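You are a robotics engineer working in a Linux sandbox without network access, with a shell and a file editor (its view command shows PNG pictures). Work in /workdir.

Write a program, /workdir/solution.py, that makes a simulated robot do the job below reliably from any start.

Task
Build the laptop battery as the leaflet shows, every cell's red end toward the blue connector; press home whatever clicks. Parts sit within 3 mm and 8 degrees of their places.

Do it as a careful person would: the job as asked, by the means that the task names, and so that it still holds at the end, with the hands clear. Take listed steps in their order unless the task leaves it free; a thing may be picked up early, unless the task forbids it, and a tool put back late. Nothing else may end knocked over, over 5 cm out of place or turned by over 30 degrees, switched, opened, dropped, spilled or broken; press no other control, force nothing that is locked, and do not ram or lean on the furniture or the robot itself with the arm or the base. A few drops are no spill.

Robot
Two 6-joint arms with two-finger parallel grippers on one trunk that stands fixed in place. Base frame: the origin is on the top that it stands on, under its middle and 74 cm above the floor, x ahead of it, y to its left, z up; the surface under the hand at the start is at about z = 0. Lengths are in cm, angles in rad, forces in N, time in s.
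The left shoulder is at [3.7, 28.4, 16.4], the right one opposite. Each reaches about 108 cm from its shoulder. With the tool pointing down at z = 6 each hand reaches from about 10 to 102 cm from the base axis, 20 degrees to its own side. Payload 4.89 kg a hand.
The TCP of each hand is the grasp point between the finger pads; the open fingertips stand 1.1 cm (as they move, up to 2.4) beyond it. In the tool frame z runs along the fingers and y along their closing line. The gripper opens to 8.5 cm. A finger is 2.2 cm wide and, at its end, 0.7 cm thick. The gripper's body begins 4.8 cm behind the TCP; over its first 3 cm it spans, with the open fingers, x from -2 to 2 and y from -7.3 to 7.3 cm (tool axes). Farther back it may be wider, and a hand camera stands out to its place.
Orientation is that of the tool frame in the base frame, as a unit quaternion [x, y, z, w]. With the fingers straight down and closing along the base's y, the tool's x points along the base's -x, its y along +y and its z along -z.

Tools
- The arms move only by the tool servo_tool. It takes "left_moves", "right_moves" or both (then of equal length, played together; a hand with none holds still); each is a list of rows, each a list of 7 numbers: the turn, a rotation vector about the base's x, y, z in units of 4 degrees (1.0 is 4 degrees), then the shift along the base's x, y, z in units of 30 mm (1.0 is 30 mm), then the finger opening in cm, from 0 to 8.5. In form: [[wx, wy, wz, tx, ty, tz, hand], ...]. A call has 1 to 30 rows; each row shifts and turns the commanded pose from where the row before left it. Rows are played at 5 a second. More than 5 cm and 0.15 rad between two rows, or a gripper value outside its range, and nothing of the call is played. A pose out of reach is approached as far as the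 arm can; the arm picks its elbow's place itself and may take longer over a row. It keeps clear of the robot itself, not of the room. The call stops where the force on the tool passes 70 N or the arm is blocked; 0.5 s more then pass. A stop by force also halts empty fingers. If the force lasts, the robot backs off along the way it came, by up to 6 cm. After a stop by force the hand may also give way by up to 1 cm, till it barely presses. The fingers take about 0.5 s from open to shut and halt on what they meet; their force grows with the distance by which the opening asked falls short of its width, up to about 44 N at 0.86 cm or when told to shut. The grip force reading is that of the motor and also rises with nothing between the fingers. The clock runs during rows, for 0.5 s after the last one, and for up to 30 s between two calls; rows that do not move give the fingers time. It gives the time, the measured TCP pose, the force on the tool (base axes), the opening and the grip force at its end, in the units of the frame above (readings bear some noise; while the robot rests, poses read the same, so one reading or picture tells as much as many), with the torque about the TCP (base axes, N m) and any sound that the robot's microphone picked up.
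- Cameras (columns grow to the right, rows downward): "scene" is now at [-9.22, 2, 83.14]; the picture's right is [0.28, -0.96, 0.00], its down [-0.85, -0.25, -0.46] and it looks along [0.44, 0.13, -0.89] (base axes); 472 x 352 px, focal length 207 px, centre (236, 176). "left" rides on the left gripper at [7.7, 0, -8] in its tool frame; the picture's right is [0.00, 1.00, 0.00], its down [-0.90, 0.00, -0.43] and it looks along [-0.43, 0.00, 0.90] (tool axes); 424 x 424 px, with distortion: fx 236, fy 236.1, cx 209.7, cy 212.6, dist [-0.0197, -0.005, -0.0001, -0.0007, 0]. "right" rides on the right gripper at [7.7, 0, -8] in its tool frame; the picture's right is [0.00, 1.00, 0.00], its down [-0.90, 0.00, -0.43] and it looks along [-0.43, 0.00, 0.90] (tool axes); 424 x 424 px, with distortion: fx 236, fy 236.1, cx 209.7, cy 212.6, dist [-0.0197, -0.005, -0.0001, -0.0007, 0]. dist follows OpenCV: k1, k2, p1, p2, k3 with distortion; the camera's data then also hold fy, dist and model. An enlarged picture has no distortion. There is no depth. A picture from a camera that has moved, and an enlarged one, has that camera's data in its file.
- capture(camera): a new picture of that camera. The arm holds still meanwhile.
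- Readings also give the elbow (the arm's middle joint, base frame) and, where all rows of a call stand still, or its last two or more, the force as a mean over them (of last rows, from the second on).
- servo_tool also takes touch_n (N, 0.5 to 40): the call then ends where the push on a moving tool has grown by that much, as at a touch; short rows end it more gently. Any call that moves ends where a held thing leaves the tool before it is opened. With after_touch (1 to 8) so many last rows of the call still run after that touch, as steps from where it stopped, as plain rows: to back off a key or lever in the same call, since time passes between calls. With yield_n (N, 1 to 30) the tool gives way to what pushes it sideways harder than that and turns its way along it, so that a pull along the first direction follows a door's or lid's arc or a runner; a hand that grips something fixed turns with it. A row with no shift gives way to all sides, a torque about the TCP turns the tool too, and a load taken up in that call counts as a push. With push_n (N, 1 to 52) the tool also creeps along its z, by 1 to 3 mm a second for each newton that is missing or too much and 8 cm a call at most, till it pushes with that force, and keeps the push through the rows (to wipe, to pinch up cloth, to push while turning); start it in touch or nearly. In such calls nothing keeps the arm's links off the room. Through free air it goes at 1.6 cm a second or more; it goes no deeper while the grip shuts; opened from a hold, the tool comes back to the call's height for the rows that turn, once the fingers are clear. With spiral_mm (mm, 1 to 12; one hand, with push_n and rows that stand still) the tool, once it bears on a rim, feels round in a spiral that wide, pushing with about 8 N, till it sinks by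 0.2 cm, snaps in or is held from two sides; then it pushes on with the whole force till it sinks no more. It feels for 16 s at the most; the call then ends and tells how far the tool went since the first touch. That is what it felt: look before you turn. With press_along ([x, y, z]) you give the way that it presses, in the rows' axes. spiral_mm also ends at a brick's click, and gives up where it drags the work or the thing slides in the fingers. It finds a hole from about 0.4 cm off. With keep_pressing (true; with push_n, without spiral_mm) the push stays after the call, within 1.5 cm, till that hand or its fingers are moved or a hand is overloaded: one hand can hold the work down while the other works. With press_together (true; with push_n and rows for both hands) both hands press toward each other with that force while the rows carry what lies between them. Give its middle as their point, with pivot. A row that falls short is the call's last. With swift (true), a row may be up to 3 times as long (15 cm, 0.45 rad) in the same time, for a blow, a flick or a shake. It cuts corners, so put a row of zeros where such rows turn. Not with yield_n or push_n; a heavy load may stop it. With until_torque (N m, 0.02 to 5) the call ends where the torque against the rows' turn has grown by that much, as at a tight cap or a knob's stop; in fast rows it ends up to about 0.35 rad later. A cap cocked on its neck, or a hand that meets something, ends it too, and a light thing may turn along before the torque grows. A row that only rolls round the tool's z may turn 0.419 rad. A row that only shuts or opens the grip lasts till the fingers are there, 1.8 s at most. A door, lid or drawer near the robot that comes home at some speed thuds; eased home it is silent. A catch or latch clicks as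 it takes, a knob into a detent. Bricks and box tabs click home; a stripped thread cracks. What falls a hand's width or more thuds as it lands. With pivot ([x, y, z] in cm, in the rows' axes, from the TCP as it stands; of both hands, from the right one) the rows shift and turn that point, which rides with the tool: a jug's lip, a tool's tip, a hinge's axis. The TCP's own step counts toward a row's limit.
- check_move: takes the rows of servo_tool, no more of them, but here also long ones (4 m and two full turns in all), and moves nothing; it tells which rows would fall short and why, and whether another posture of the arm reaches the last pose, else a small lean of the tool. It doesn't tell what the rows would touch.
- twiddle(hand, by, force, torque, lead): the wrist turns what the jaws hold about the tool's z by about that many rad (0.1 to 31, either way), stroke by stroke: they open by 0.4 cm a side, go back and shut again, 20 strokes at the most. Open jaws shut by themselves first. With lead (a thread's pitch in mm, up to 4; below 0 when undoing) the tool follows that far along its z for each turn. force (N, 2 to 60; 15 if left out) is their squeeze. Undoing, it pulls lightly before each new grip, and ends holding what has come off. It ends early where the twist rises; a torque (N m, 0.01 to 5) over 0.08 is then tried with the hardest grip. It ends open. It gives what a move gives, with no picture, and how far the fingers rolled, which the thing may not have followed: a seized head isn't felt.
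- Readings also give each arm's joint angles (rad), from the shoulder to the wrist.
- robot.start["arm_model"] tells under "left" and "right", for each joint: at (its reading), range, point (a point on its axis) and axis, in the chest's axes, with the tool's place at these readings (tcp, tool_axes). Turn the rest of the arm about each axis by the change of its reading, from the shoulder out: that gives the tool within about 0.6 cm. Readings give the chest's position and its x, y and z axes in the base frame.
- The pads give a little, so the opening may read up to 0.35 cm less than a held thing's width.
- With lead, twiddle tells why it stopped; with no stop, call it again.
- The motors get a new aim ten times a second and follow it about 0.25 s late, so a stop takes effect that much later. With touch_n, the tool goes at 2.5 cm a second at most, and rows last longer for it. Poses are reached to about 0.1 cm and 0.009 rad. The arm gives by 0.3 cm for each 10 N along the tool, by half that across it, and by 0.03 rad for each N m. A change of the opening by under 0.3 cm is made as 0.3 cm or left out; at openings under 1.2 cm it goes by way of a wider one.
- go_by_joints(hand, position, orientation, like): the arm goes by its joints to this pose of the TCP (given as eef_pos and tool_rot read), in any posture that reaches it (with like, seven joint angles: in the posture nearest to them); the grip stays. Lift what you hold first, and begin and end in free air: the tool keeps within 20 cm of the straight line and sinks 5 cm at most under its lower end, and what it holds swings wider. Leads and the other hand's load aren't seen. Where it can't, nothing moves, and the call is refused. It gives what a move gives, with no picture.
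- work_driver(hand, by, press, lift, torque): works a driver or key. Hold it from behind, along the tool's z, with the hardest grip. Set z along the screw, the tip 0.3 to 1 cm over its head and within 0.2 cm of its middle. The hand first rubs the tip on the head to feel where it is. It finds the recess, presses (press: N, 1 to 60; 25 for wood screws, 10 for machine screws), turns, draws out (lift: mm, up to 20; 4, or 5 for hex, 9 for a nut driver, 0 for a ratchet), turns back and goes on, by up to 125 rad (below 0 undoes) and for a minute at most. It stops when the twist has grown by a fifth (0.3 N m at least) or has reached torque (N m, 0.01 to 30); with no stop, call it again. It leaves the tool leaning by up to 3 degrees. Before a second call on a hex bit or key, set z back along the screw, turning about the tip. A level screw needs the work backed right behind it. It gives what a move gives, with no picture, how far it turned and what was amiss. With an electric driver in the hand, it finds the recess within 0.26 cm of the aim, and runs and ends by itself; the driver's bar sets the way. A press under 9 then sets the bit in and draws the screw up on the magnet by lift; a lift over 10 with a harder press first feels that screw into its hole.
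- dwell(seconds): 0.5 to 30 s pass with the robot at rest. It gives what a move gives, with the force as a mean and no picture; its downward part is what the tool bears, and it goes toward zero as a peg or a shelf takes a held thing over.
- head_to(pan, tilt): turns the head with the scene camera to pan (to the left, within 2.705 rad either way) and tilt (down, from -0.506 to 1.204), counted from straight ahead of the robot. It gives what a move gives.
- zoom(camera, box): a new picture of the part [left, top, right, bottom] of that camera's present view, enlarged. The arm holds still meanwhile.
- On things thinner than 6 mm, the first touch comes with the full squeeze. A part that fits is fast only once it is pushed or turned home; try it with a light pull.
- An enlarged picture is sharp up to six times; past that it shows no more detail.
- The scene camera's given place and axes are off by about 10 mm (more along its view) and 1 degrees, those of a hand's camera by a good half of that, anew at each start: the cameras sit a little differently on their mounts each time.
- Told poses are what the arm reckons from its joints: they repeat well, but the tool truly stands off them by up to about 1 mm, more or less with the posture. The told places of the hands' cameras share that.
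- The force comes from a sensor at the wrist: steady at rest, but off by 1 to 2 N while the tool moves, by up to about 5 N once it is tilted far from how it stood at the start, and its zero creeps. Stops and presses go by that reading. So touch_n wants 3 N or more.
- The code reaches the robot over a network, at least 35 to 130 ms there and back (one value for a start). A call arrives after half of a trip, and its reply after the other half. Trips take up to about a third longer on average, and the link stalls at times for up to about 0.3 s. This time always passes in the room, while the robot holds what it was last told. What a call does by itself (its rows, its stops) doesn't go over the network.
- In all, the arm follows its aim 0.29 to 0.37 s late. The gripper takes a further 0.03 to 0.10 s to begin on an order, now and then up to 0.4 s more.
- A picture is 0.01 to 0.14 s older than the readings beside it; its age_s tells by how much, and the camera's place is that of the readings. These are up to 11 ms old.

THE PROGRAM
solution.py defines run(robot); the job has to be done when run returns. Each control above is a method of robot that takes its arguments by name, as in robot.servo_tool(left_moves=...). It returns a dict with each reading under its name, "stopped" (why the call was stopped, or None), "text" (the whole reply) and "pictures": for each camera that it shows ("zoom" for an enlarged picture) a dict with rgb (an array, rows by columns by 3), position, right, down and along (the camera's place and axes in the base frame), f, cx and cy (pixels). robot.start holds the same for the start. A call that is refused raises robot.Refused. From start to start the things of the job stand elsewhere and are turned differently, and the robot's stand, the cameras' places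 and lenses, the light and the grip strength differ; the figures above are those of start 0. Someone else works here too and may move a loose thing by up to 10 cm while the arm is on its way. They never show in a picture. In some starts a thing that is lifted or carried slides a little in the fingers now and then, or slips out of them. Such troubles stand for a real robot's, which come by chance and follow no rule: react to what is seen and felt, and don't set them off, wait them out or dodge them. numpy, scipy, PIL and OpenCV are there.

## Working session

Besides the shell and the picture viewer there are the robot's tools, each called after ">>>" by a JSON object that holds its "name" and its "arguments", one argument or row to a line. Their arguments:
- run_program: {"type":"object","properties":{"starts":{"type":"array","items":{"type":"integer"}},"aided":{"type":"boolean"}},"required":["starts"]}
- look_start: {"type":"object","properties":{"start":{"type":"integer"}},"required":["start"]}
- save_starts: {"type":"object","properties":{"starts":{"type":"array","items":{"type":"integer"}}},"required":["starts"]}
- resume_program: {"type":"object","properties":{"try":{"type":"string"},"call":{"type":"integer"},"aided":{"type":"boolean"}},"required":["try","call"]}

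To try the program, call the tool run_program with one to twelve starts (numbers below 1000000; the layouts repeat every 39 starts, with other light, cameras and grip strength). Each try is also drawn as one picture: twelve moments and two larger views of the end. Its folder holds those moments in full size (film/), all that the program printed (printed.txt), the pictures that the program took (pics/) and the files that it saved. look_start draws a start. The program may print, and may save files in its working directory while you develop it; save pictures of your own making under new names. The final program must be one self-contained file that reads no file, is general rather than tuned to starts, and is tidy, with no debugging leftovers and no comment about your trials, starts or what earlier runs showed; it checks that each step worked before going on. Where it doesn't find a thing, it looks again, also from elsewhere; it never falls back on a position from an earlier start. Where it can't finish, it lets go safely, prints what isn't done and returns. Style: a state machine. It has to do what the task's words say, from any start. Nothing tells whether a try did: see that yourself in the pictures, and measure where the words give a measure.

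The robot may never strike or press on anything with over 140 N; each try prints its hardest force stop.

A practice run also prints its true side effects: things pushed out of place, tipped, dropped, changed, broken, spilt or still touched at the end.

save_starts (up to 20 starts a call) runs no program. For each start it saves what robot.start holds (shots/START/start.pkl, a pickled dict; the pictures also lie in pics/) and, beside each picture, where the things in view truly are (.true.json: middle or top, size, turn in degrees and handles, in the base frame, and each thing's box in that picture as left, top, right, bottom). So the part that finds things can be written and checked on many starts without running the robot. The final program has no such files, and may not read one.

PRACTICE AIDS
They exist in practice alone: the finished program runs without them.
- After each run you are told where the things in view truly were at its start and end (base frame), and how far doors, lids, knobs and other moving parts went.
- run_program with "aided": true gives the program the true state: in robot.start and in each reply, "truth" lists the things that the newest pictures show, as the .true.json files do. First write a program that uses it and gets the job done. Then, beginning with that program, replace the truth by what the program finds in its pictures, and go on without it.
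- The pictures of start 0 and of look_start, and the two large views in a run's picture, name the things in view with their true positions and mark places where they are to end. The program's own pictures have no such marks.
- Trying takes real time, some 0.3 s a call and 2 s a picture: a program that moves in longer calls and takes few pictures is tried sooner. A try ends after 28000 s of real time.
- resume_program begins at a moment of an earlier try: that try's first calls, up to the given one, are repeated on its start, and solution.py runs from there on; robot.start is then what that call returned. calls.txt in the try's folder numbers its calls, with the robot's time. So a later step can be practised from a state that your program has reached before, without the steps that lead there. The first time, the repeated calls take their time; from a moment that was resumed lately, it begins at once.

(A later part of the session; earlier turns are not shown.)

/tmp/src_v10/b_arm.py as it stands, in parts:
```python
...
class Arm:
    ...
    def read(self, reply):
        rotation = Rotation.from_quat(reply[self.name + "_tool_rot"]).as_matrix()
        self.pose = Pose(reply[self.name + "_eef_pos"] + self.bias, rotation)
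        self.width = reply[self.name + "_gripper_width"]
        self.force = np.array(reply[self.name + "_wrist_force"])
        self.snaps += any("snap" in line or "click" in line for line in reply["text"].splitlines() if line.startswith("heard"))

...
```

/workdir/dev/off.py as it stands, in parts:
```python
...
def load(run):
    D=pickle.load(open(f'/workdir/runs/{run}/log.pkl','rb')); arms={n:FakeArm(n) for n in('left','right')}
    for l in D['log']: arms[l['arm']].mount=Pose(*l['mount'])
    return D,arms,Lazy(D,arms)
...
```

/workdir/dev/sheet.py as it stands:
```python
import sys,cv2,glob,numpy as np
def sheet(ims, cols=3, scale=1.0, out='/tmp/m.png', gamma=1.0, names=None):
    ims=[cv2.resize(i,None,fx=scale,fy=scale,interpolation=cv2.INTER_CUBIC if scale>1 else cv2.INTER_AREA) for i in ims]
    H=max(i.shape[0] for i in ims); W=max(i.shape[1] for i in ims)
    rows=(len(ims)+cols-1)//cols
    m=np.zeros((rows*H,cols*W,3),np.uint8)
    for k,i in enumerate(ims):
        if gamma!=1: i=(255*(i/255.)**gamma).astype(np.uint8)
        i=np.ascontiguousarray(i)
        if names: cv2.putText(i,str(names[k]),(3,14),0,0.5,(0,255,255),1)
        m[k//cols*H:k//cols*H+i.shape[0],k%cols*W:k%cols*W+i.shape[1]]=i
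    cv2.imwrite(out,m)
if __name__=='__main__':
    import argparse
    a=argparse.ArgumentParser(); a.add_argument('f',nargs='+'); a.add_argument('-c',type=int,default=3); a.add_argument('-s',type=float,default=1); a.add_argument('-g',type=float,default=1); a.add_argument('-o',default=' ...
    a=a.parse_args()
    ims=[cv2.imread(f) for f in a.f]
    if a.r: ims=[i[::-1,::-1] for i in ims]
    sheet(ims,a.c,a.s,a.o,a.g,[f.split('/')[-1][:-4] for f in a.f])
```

>>> {"name": "run_program", "arguments": {
  "starts": [213,214,215,216,217,218,219,220,221,222,234,235],
  "aided": true
}}

```text
start 213: the program ran to its end; ended at 1347 s after 1085 calls; force stops 0; side effects: none; picture: runs/055_start213/film.png
truly, at the start (base frame, cm): green battery cell middle [43.7, 34.3, 1.9], turned -127.0 degrees; green battery cell middle [33.2, 28.7, 1.9], turned -90.0 degrees; green battery cell middle [41.8, 44.8, 1.9], turned -100.0 degrees; green battery cell middle [38.6, 28.7, 1.9], turned -90.0 degrees; cell clamp middle [36.5, -7.5, 2.0], turned -82.0 degrees; cell clamp middle [36.5, -12.7, 2.0], turned -100.0 degrees; cell clamp middle [36.5, -17.9, 2.0], turned -86.0 degrees; connector block middle [43.2, -7.4, 1.6], turned 107.0 degrees; thermal fuse middle [47.3, -24.6, 0.4], turned 56.0 degrees; upper battery shell middle [44.5, 10.5, 1.8], turned -90.0 degrees; battery leaflet middle [62.8, 7.6, 13.3], turned -88.0 degrees; lower battery shell middle [34.8, 10.5, 2.2], turned -90.0 degrees; grey job board middle [35.3, 10.5, 1.0], turned -90.0 degrees
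truly, at the end (base frame, cm): green battery cell middle [35.8, 4.6, 2.1], turned -90.0 degrees; green battery cell middle [35.8, 18.3, 2.1], turned -90.0 degrees; green battery cell middle [33.5, 4.6, 2.1], turned -90.0 degrees; green battery cell middle [35.7, 11.4, 2.1], turned -90.0 degrees; cell clamp middle [34.6, 16.4, 3.2], turned -90.0 degrees; connector block middle [35.5, -0.3, 2.5], turned -90.0 degrees; upper battery shell middle [34.9, 10.6, 2.8], turned -90.0 degrees
real 1601 s | 16 seen, off: [] | 7 notes: set_aside: the part slipped out of the fingers | pick: the part slipped out of the fingers | The cell clamp is not where it was expected. | The battery is built.

start 214: the program ran to its end; ended at 1224 s after 951 calls; force stops 0; side effects: none; picture: runs/055_start214/film.png
truly, at the start (base frame, cm): green battery cell middle [48.6, 28.4, 0.9], turned -138.0 degrees; thermal fuse middle [40.4, -24.3, 1.4], turned -3.0 degrees; upper battery shell middle [39.5, 5.5, 1.8], turned -90.0 degrees; battery leaflet middle [56.1, -1.2, 13.3], turned -90.0 degrees; orange cloth middle [28.8, -53.1, 1.7], its own corners [[26.4, -49.2, 0.1], [21.1, -56.9, 0.3], [31.8, -61.6, 0.1], [39.6, -44.0, 0.1]], 29% lying open
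truly, at the end (base frame, cm): green battery cell middle [28.5, -0.3, 2.1], turned -89.0 degrees; connector block middle [30.5, -5.3, 2.5], turned -90.0 degrees; upper battery shell middle [29.9, 5.6, 2.8], turned -90.0 degrees
real 1478 s | 16 seen, off: [] | 3 notes: The cell is not where it was expected. | The cell clamp is not where it was expected. | The battery is built.

start 215: the program ran to its end; ended at 1285 s after 976 calls; force stops 0; side effects: none; picture: runs/055_start215/film.png
truly, at the start (base frame, cm): green battery cell middle [40.0, 25.6, 1.9], turned -113.0 degrees; connector block middle [36.5, -11.7, 1.6], turned 146.0 degrees; thermal fuse middle [42.6, -32.8, 0.4], turned -28.0 degrees; upper battery shell middle [39.5, 5.5, 1.8], turned -90.0 degrees; battery leaflet middle [56.8, 7.0, 13.3], turned -87.0 degrees; lower battery shell middle [29.8, 5.5, 2.2], turned -90.0 degrees; grey job board middle [30.3, 5.5, 1.0], turned -90.0 degrees; orange cloth middle [28.8, -53.1, 1.7], its own corners [[26.4, -49.2, 0.1], [21.1, -56.9, 0.3], [31.8, -61.6, 0.1], [39.6, -44.0, 0.1]], 29% lying open
truly, at the end (base frame, cm): green battery cell middle [28.4, 13.4, 2.1], turned -90.0 degrees; connector block middle [30.4, -5.3, 2.5], turned -89.0 degrees; upper battery shell middle [29.8, 5.6, 2.8], turned -90.0 degrees
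real 1604 s | 16 seen, off: [] | 2 notes: The connector is not where it was expected. | The battery is built.

start 216: the program ran to its end; ended at 1316 s after 991 calls; force stops 0; side effects: none; picture: runs/055_start216/film.png
truly, at the start (base frame, cm): green battery cell middle [20.6, 38.4, 1.9], turned 143.0 degrees; green battery cell middle [16.1, -2.4, 1.7], turned 24.0 degrees; green battery cell middle [17.4, 25.2, 1.9], turned 138.0 degrees; green battery cell middle [28.2, 23.7, 1.9], turned -90.0 degrees; green battery cell middle [41.0, 35.2, 1.9], turned -42.0 degrees; green battery cell middle [33.6, 23.7, 1.9], turned -90.0 degrees; protection board middle [21.8, 5.5, 2.0], turned -90.0 degrees; cell clamp middle [31.5, -12.5, 2.0], turned -82.0 degrees; cell clamp middle [31.5, -17.7, 2.0], turned -100.0 degrees; cell clamp middle [31.5, -22.9, 2.0], turned -86.0 degrees; connector block middle [43.4, -10.1, 1.6], turned 20.0 degrees; thermal fuse middle [45.6, -15.8, 0.4], turned -9.0 degrees; upper battery shell middle [39.5, 5.5, 1.8], turned -90.0 degrees; battery leaflet middle [56.3, 5.5, 13.3], turned -90.0 degrees; orange cloth middle [28.8, -53.1, 1.7], its own corners [[26.4, -49.2, 0.1], [21.1, -56.9, 0.3], [31.8, -61.6, 0.1], [39.6, -44.0, 0.1]], 29% lying open; lower battery shell middle [29.8, 5.5, 2.2], turned -90.0 degrees
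truly, at the end (base frame, cm): green battery cell middle [28.4, 6.5, 2.1], turned -90.0 degrees; connector block middle [30.4, -5.3, 2.5], turned -90.0 degrees; thermal fuse middle [28.2, -5.3, 2.4], turned 90.0 degrees; upper battery shell middle [29.8, 5.6, 2.8], turned -90.0 degrees
real 1612 s | 16 seen, off: [] | 3 notes: pick: the cell seems to have moved | The cell clamp is not where it was expected. | The battery is built.

start 217: the program ran to its end; ended at 1520 s after 1183 calls; force stops 0; side effects: none; picture: runs/055_start217/film.png
truly, at the start (base frame, cm): green battery cell middle [36.8, 35.4, 1.9], turned 140.0 degrees; green battery cell middle [40.5, 25.0, 1.9], turned -62.0 degrees; thermal fuse middle [50.4, -20.0, 0.4], turned -82.0 degrees; upper battery shell middle [39.5, 5.5, 1.8], turned -90.0 degrees; battery leaflet middle [56.0, 4.6, 13.3], turned -89.0 degrees; lower battery shell middle [29.8, 5.5, 2.2], turned -90.0 degrees; grey job board middle [30.3, 5.5, 1.0], turned -90.0 degrees
truly, at the end (base frame, cm): green battery cell middle [28.5, 6.4, 2.1], turned -90.0 degrees; green battery cell middle [30.8, 6.4, 2.1], turned -90.0 degrees; connector block middle [30.5, -5.3, 2.5], turned -90.0 degrees; upper battery shell middle [29.9, 5.6, 2.8], turned -90.0 degrees
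real 1821 s | 16 seen, off: [] | 8 notes: insert: the part slipped out of the fingers | pick: the part slipped out of the fingers | The cell clamp is not where it was expected. | The battery is built.

start 218: the program ran to its end; ended at 1286 s after 983 calls; force stops 0; side effects: none; picture: runs/055_start218/film.png
truly, at the start (base frame, cm): green battery cell middle [44.2, 36.2, 1.9], turned -109.0 degrees; green battery cell middle [44.2, 26.2, 1.9], turned -131.0 degrees; green battery cell middle [51.3, 34.8, 0.9], turned 93.0 degrees; green battery cell middle [38.6, 28.7, 1.9], turned -90.0 degrees; cell clamp middle [36.5, -7.5, 2.0], turned -82.0 degrees; cell clamp middle [36.5, -12.7, 2.0], turned -100.0 degrees; cell clamp middle [36.5, -17.9, 2.0], turned -86.0 degrees; connector block middle [49.5, -10.6, 1.2], turned -3.0 degrees; thermal fuse middle [48.4, -21.6, 1.4], turned -21.0 degrees; upper battery shell middle [44.6, 8.9, 1.8], turned 79.0 degrees; battery leaflet middle [62.5, 11.6, 13.3], turned -89.0 degrees; lower battery shell middle [34.8, 10.5, 2.2], turned -90.0 degrees; grey job board middle [35.3, 10.5, 1.0], turned -90.0 degrees; orange cloth middle [33.8, -48.1, 1.7], its own corners [[31.4, -44.2, 0.1], [26.1, -51.9, 0.3], [36.8, -56.6, 0.1], [44.6, -39.0, 0.1]], 29% lying open
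truly, at the end (base frame, cm): green battery cell middle [33.5, 18.4, 2.1], turned -90.0 degrees; green battery cell middle [35.7, 4.7, 2.1], turned -90.0 degrees; green battery cell middle [33.5, 4.7, 2.1], turned -90.0 degrees; green battery cell middle [35.7, 18.4, 2.1], turned -90.0 degrees; connector block middle [35.4, -0.3, 2.5], turned -89.0 degrees; upper battery shell middle [34.8, 10.5, 2.8], turned -90.0 degrees
real 1510 s | 16 seen, off: [] | 3 notes: The cell is not where it was expected. | pick: the part slipped out of the fingers | The battery is built.

start 219: the program ran to its end; ended at 1404 s after 1083 calls; force stops 0; side effects: none; picture: runs/055_start219/film.png
truly, at the start (base frame, cm): green battery cell middle [43.8, 39.9, 1.8], turned -83.0 degrees; green battery cell middle [42.3, 20.4, 1.9], turned 11.0 degrees; cell clamp middle [36.5, -12.5, 2.0], turned -82.0 degrees; cell clamp middle [36.5, -17.7, 2.0], turned -100.0 degrees; cell clamp middle [36.5, -22.9, 2.0], turned -86.0 degrees; connector block middle [47.5, -13.1, 1.6], turned 30.0 degrees; thermal fuse middle [57.4, -28.1, 0.4], turned 78.0 degrees; upper battery shell middle [44.5, 5.5, 1.8], turned -90.0 degrees; battery leaflet middle [61.4, -2.2, 13.3], turned -87.0 degrees; lower battery shell middle [34.8, 5.5, 2.2], turned -90.0 degrees; grey job board middle [35.3, 5.5, 1.0], turned -90.0 degrees
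truly, at the end (base frame, cm): green battery cell middle [33.5, 6.5, 2.1], turned -90.0 degrees; green battery cell middle [33.6, -0.5, 2.1], turned -90.0 degrees; connector block middle [35.5, -5.3, 2.5], turned 90.0 degrees; upper battery shell middle [34.9, 5.6, 2.8], turned -90.0 degrees
real 1739 s | 16 seen, off: ['12:board[-0.  -0.1  0.1] y0 t10'] | 3 notes: insert: the part slipped out of the fingers | The cell clamp is not home. | The battery is built.

start 220: the program ran to its end; ended at 1350 s after 1046 calls; force stops 0; side effects: none; picture: runs/055_start220/film.png
truly, at the start (base frame, cm): green battery cell middle [38.7, 44.0, 1.9], turned 88.0 degrees; green battery cell middle [43.6, 38.5, 1.9], turned 111.0 degrees; green battery cell middle [44.5, 27.2, 1.9], turned -68.0 degrees; cell clamp middle [36.5, -7.5, 2.0], turned -82.0 degrees; cell clamp middle [36.5, -12.7, 2.0], turned -100.0 degrees; cell clamp middle [36.5, -17.9, 2.0], turned -86.0 degrees; connector block middle [40.4, -4.0, 1.6], turned 47.0 degrees; thermal fuse middle [42.6, -31.4, 0.4], turned -30.0 degrees; upper battery shell middle [44.5, 10.5, 1.8], turned -90.0 degrees; battery leaflet middle [62.7, 11.2, 13.3], turned -90.0 degrees; lower battery shell middle [34.8, 10.5, 2.2], turned -90.0 degrees; grey job board middle [35.3, 10.5, 1.0], turned -90.0 degrees
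truly, at the end (base frame, cm): green battery cell middle [33.4, 11.3, 2.1], turned -90.0 degrees; green battery cell middle [35.6, 4.5, 2.1], turned -90.0 degrees; green battery cell middle [35.7, 11.5, 2.1], turned -90.0 degrees; connector block middle [35.4, -0.3, 2.5], turned 90.0 degrees; upper battery shell middle [34.8, 10.6, 2.8], turned -90.0 degrees
real 1600 s | 16 seen, off: [] | 2 notes: The cell clamp is not where it was expected. | The battery is built.

start 221: the program ran to its end; ended at 1237 s after 959 calls; force stops 0; side effects: none; picture: runs/055_start221/film.png
truly, at the start (base frame, cm): green battery cell middle [31.0, 36.3, 1.9], turned 48.0 degrees; green battery cell middle [22.8, 23.7, 1.9], turned 90.0 degrees; green battery cell middle [24.8, 33.2, 1.9], turned -96.0 degrees; green battery cell middle [28.2, 23.7, 1.9], turned -90.0 degrees; green battery cell middle [53.1, 36.6, 0.9], turned 115.0 degrees; green battery cell middle [34.4, 27.3, 2.1], turned -97.0 degrees; protection board middle [21.8, 5.5, 2.0], turned -90.0 degrees; cell clamp middle [31.5, -12.5, 2.0], turned -82.0 degrees; cell clamp middle [31.5, -17.7, 2.0], turned -100.0 degrees; cell clamp middle [31.5, -22.9, 2.0], turned -86.0 degrees; connector block middle [41.7, -11.6, 1.6], turned 112.0 degrees; thermal fuse middle [40.2, -23.8, 1.4], turned -74.0 degrees; upper battery shell middle [39.5, 5.5, 1.8], turned -90.0 degrees; battery leaflet middle [56.5, 3.5, 13.3], turned -87.0 degrees; orange cloth middle [28.8, -53.1, 1.7], its own corners [[26.4, -49.2, 0.1], [21.1, -56.9, 0.3], [31.8, -61.6, 0.1], [39.6, -44.0, 0.1]], 29% lying open; lower battery shell middle [29.8, 5.5, 2.2], turned -90.0 degrees
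truly, at the end (base frame, cm): green battery cell middle [28.5, -0.4, 2.1], turned -91.0 degrees; connector block middle [30.4, -5.3, 2.5], turned -90.0 degrees; upper battery shell middle [29.8, 5.6, 2.8], turned -90.0 degrees
real 1494 s | 16 seen, off: ['12:board[-0.  -0.1  0.1] y0 t9'] | 5 notes: The cell is not where it was expected. | The cell clamp is not where it was expected. | The cell clamp is not where it was expected. | The battery is built.

start 222: the program ran to its end; ended at 1296 s after 961 calls; force stops 0; side effects: none; picture: runs/055_start222/film.png
truly, at the start (base frame, cm): green battery cell middle [37.9, 34.0, 1.9], turned -156.0 degrees; green battery cell middle [47.6, 28.6, 1.9], turned -127.0 degrees; connector block middle [47.2, -7.7, 1.6], turned -103.0 degrees; thermal fuse middle [56.0, -15.3, 0.4], turned 158.0 degrees; upper battery shell middle [44.5, 10.5, 1.8], turned -90.0 degrees; battery leaflet middle [62.1, 12.4, 13.3], turned -88.0 degrees; lower battery shell middle [34.8, 10.5, 2.2], turned -90.0 degrees; grey job board middle [35.3, 10.5, 1.0], turned -90.0 degrees
truly, at the end (base frame, cm): green battery cell middle [35.7, 4.7, 2.1], turned -90.0 degrees; green battery cell middle [35.7, 11.5, 2.1], turned -90.0 degrees; connector block middle [35.5, -0.3, 2.5], turned -90.0 degrees; upper battery shell middle [34.9, 10.6, 2.8], turned -90.0 degrees
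real 1559 s | 16 seen, off: [] | 2 notes: The cell clamp is not where it was expected. | The battery is built.

start 234: the program ran to its end; ended at 1266 s after 975 calls; force stops 0; side effects: none; picture: runs/055_start234/film.png
truly, at the start (base frame, cm): green battery cell middle [42.9, 32.9, 1.9], turned 113.0 degrees; cell clamp middle [31.5, -12.5, 2.0], turned -82.0 degrees; cell clamp middle [31.5, -17.7, 2.0], turned -100.0 degrees; cell clamp middle [31.5, -22.9, 2.0], turned -86.0 degrees; connector block middle [42.4, -8.7, 1.6], turned 77.0 degrees; thermal fuse middle [42.3, -28.1, 1.4], turned -35.0 degrees; upper battery shell middle [39.5, 5.5, 1.8], turned -90.0 degrees; battery leaflet middle [56.2, 3.6, 13.3], turned -91.0 degrees; lower battery shell middle [29.8, 5.5, 2.2], turned -90.0 degrees; grey job board middle [30.3, 5.5, 1.0], turned -90.0 degrees; orange cloth middle [28.8, -53.1, 1.7], its own corners [[26.4, -49.2, 0.1], [21.1, -56.9, 0.3], [31.8, -61.6, 0.1], [39.6, -44.0, 0.1]], 29% lying open
truly, at the end (base frame, cm): green battery cell middle [28.5, 6.5, 2.1], turned -90.0 degrees; connector block middle [30.4, -5.3, 2.5], turned 90.0 degrees; upper battery shell middle [29.9, 5.6, 2.8], turned -90.0 degrees
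real 1547 s | 16 seen, off: [] | 1 notes: The battery is built.

start 235: the program ran to its end; ended at 1490 s after 1113 calls; force stops 0; side effects: none; picture: runs/055_start235/film.png
truly, at the start (base frame, cm): green battery cell middle [38.2, 31.1, 1.9], turned 115.0 degrees; green battery cell middle [33.6, 23.7, 1.9], turned -90.0 degrees; connector block middle [41.1, -14.4, 1.6], turned 118.0 degrees; upper battery shell middle [39.5, 5.5, 1.8], turned -90.0 degrees; battery leaflet middle [56.8, -2.1, 13.3], turned -91.0 degrees; lower battery shell middle [29.8, 5.5, 2.2], turned -90.0 degrees; grey job board middle [30.3, 5.5, 1.0], turned -90.0 degrees
truly, at the end (base frame, cm): green battery cell middle [28.6, 13.4, 2.1], turned -90.0 degrees; green battery cell middle [30.8, 6.5, 2.1], turned -90.0 degrees; connector block middle [30.5, -5.3, 2.5], turned -90.0 degrees; upper battery shell middle [29.9, 5.6, 2.8], turned -90.0 degrees
real 1864 s | 16 seen, off: [] | 5 notes: The thermal fuse is not where it was expected. | The cell clamp is not where it was expected. | The cell clamp is not where it was expected. | The battery is built.
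```

```bash
cd /workdir; cat > /tmp/v.py <<'EOF'
exec(open('/workdir/dev/off.py').read())
import os
for d in sorted(glob.glob('/workdir/runs/05[045]_start*'))+sorted(glob.glob('/workdir/runs/04[59]_start*')):
    run=os.path.basename(d)
    D=pickle.load(open(d+'/log.pkl','rb')); seq=[]; sh=None
    for i,l in enumerate(D['log']):
        for t in l['truth']:
            if 'lower battery' in t['name']: sh=t
        for t in l['truth']:
            if 'protection' in t['name'] and sh and abs(t['centre'][0]-sh['centre'][0]-2.37)<0.6 and abs(t['centre'][1]-sh['centre'][1])<2 and t['centre'][2]<2.5:
                e=(t['tilt'],)
                if not seq or seq[-1][2:]!=e: seq.append((i,l['tag'],*e))
    if any(s[2]>3 for s in seq): print(run,seq)
EOF
python3 /tmp/v.py; grep -n "ion board\|prop_up\|^\[check\|not home" runs/055_start221/trace.txt | tail -14 | cut -c1-170; echo; grep -n "ion board\|prop_up\|not home\|slipped" runs/055_start219/trace.txt | tail -16 | cut -c1-170
```

```text
050_start183 [(147, 'check', 6), (150, 'check', 0)]
050_start195 [(134, 'check', 8), (137, 'check', 0)]
050_start196 [(140, 'check', 10), (143, 'check', 0)]
050_start197 [(164, 'check', 10), (167, 'check', 0)]
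050_start199 [(155, 'check', 8), (158, 'check', 0)]
054_start204 [(150, 'check', 8), (153, 'check', 0)]
054_start206 [(139, 'check', 7), (142, 'check', 0)]
054_start210 [(133, 'check', 7), (136, 'check', 0)]
054_start211 [(138, 'check', 8), (141, 'check', 0)]
055_start215 [(137, 'check', 10), (140, 'check', 0)]
055_start216 [(148, 'check', 10), (151, 'check', 0)]
055_start219 [(142, 'check', 0), (166, 'examine', 10)]
055_start221 [(144, 'check', 0), (159, 'examine', 10), (167, 'inspect', 9)]
045_start156 [(134, 'check', 10), (137, 'check', 0)]
045_start159 [(144, 'check', 8), (147, 'check', 0)]
045_start167 [(140, 'check', 10), (143, 'check', 0)]
049_start172 [(141, 'check', 10), (144, 'check', 0)]
049_start175 [(131, 'check', 10), (134, 'check', 0)]
049_start177 [(143, 'check', 8), (146, 'check', 0)]
303:[check] t=914 call=690 
309:[examine] t=924 call=702 protection board [-0.89  2.37]
310:   recognise ion board v[140, 141] #493 sup 0.79 [21.82  5.49  2.02] y90.1 t0.0 R2[0. 0. 1.] T[21.8, 5.5, 2.0] y-90 t0
314:   #494 ion board v[142] sup 0.83 [21.78  5.46  2.02] y89.9 t0.0 d[-0.05 -0.03  0.  ] w[ 0.  -0.  -0.2] T[21.8, 5.5, 2.0] y-90 t0
317:   #508 ion board v[143] sup 0.44 [32.16  6.41  4.67] y89.9 t0.5 d[-0.    0.   -0.01] w[ 0.1 -0.3 -0.1] T[32.2, 6.4, 4.6] y-90 t2
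318:   #509 ion board v[143] sup 0.46 [32.17  6.4   4.66] y90.1 t0.7 d[ 0. -0.  0.] w[ 0.1 -0.5 -0.3] T[32.2, 6.4, 4.6] y-90 t2
319:   HOLD ion board truth-expected (tool axes) [-0.01 -0.03  0.06] tilt 2; taken [-0.02  0.   -0.01]
326:[check] t=972 call=738 
328:   #524 ion board v[146] sup 0.87 [32.15  6.47  2.22] y90.1 t0.7 d[ 0.06 -0.07  0.  ] w[ 0.7 -0.   0.2] T[32.1, 6.5, 2.2] y-90 t0
354:[check] t=1034 call=792 
377:[check] t=1090 call=839 
403:[check] t=1147 call=887 
436:[check] t=1233 call=957 
451:   FINAL 12 protection board [-0.01 -0.06  0.05] 0.0 9

308:[examine] t=962 call=729 protection board [-0.89  2.37]
309:   recognise ion board v[138, 139] #501 sup 0.75 [26.85  5.49  1.98] y90.1 t0.0 R2[0. 0. 1.] T[26.8, 5.5, 2.0] y-90 t0
313:   #502 ion board v[140] sup 0.80 [26.84  5.51  1.98] y90.0 t0.0 d[-0.01  0.02 -0.  ] w[-0.  -0.  -0.1] T[26.8, 5.5, 2.0] y-90 t0
316:   #516 ion board v[141] sup 0.67 [37.34  6.5   4.62] y90.3 t0.4 d[-0.   -0.   -0.01] w[ 0.2 -0.5 -0.3] T[37.2, 6.5, 4.6] y-90 t3
317:   #517 ion board v[141] sup 0.65 [37.33  6.48  4.27] y90.2 t4.7 d[0.02 0.   0.34] w[ 0.2 -4.8 -0.2] T[37.2, 6.5, 4.6] y-90 t3
318:   HOLD ion board truth-expected (tool axes) [-0.02  0.1  -0.01] tilt 3; taken [-0.01 -0.04 -0.03]
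327:   #532 ion board v[144] sup 0.92 [37.19  6.52  2.19] y90.0 t0.1 d[ 0.04 -0.01  0.  ] w[-0.1 -0.   0.1] T[37.1, 6.5, 2.2] y-90 t0
361:insert: the part slipped out of the fingers
390:The cell clamp is not home.
493:   FINAL 12 protection board [-0.01 -0.06  0.05] 0.0 10
```

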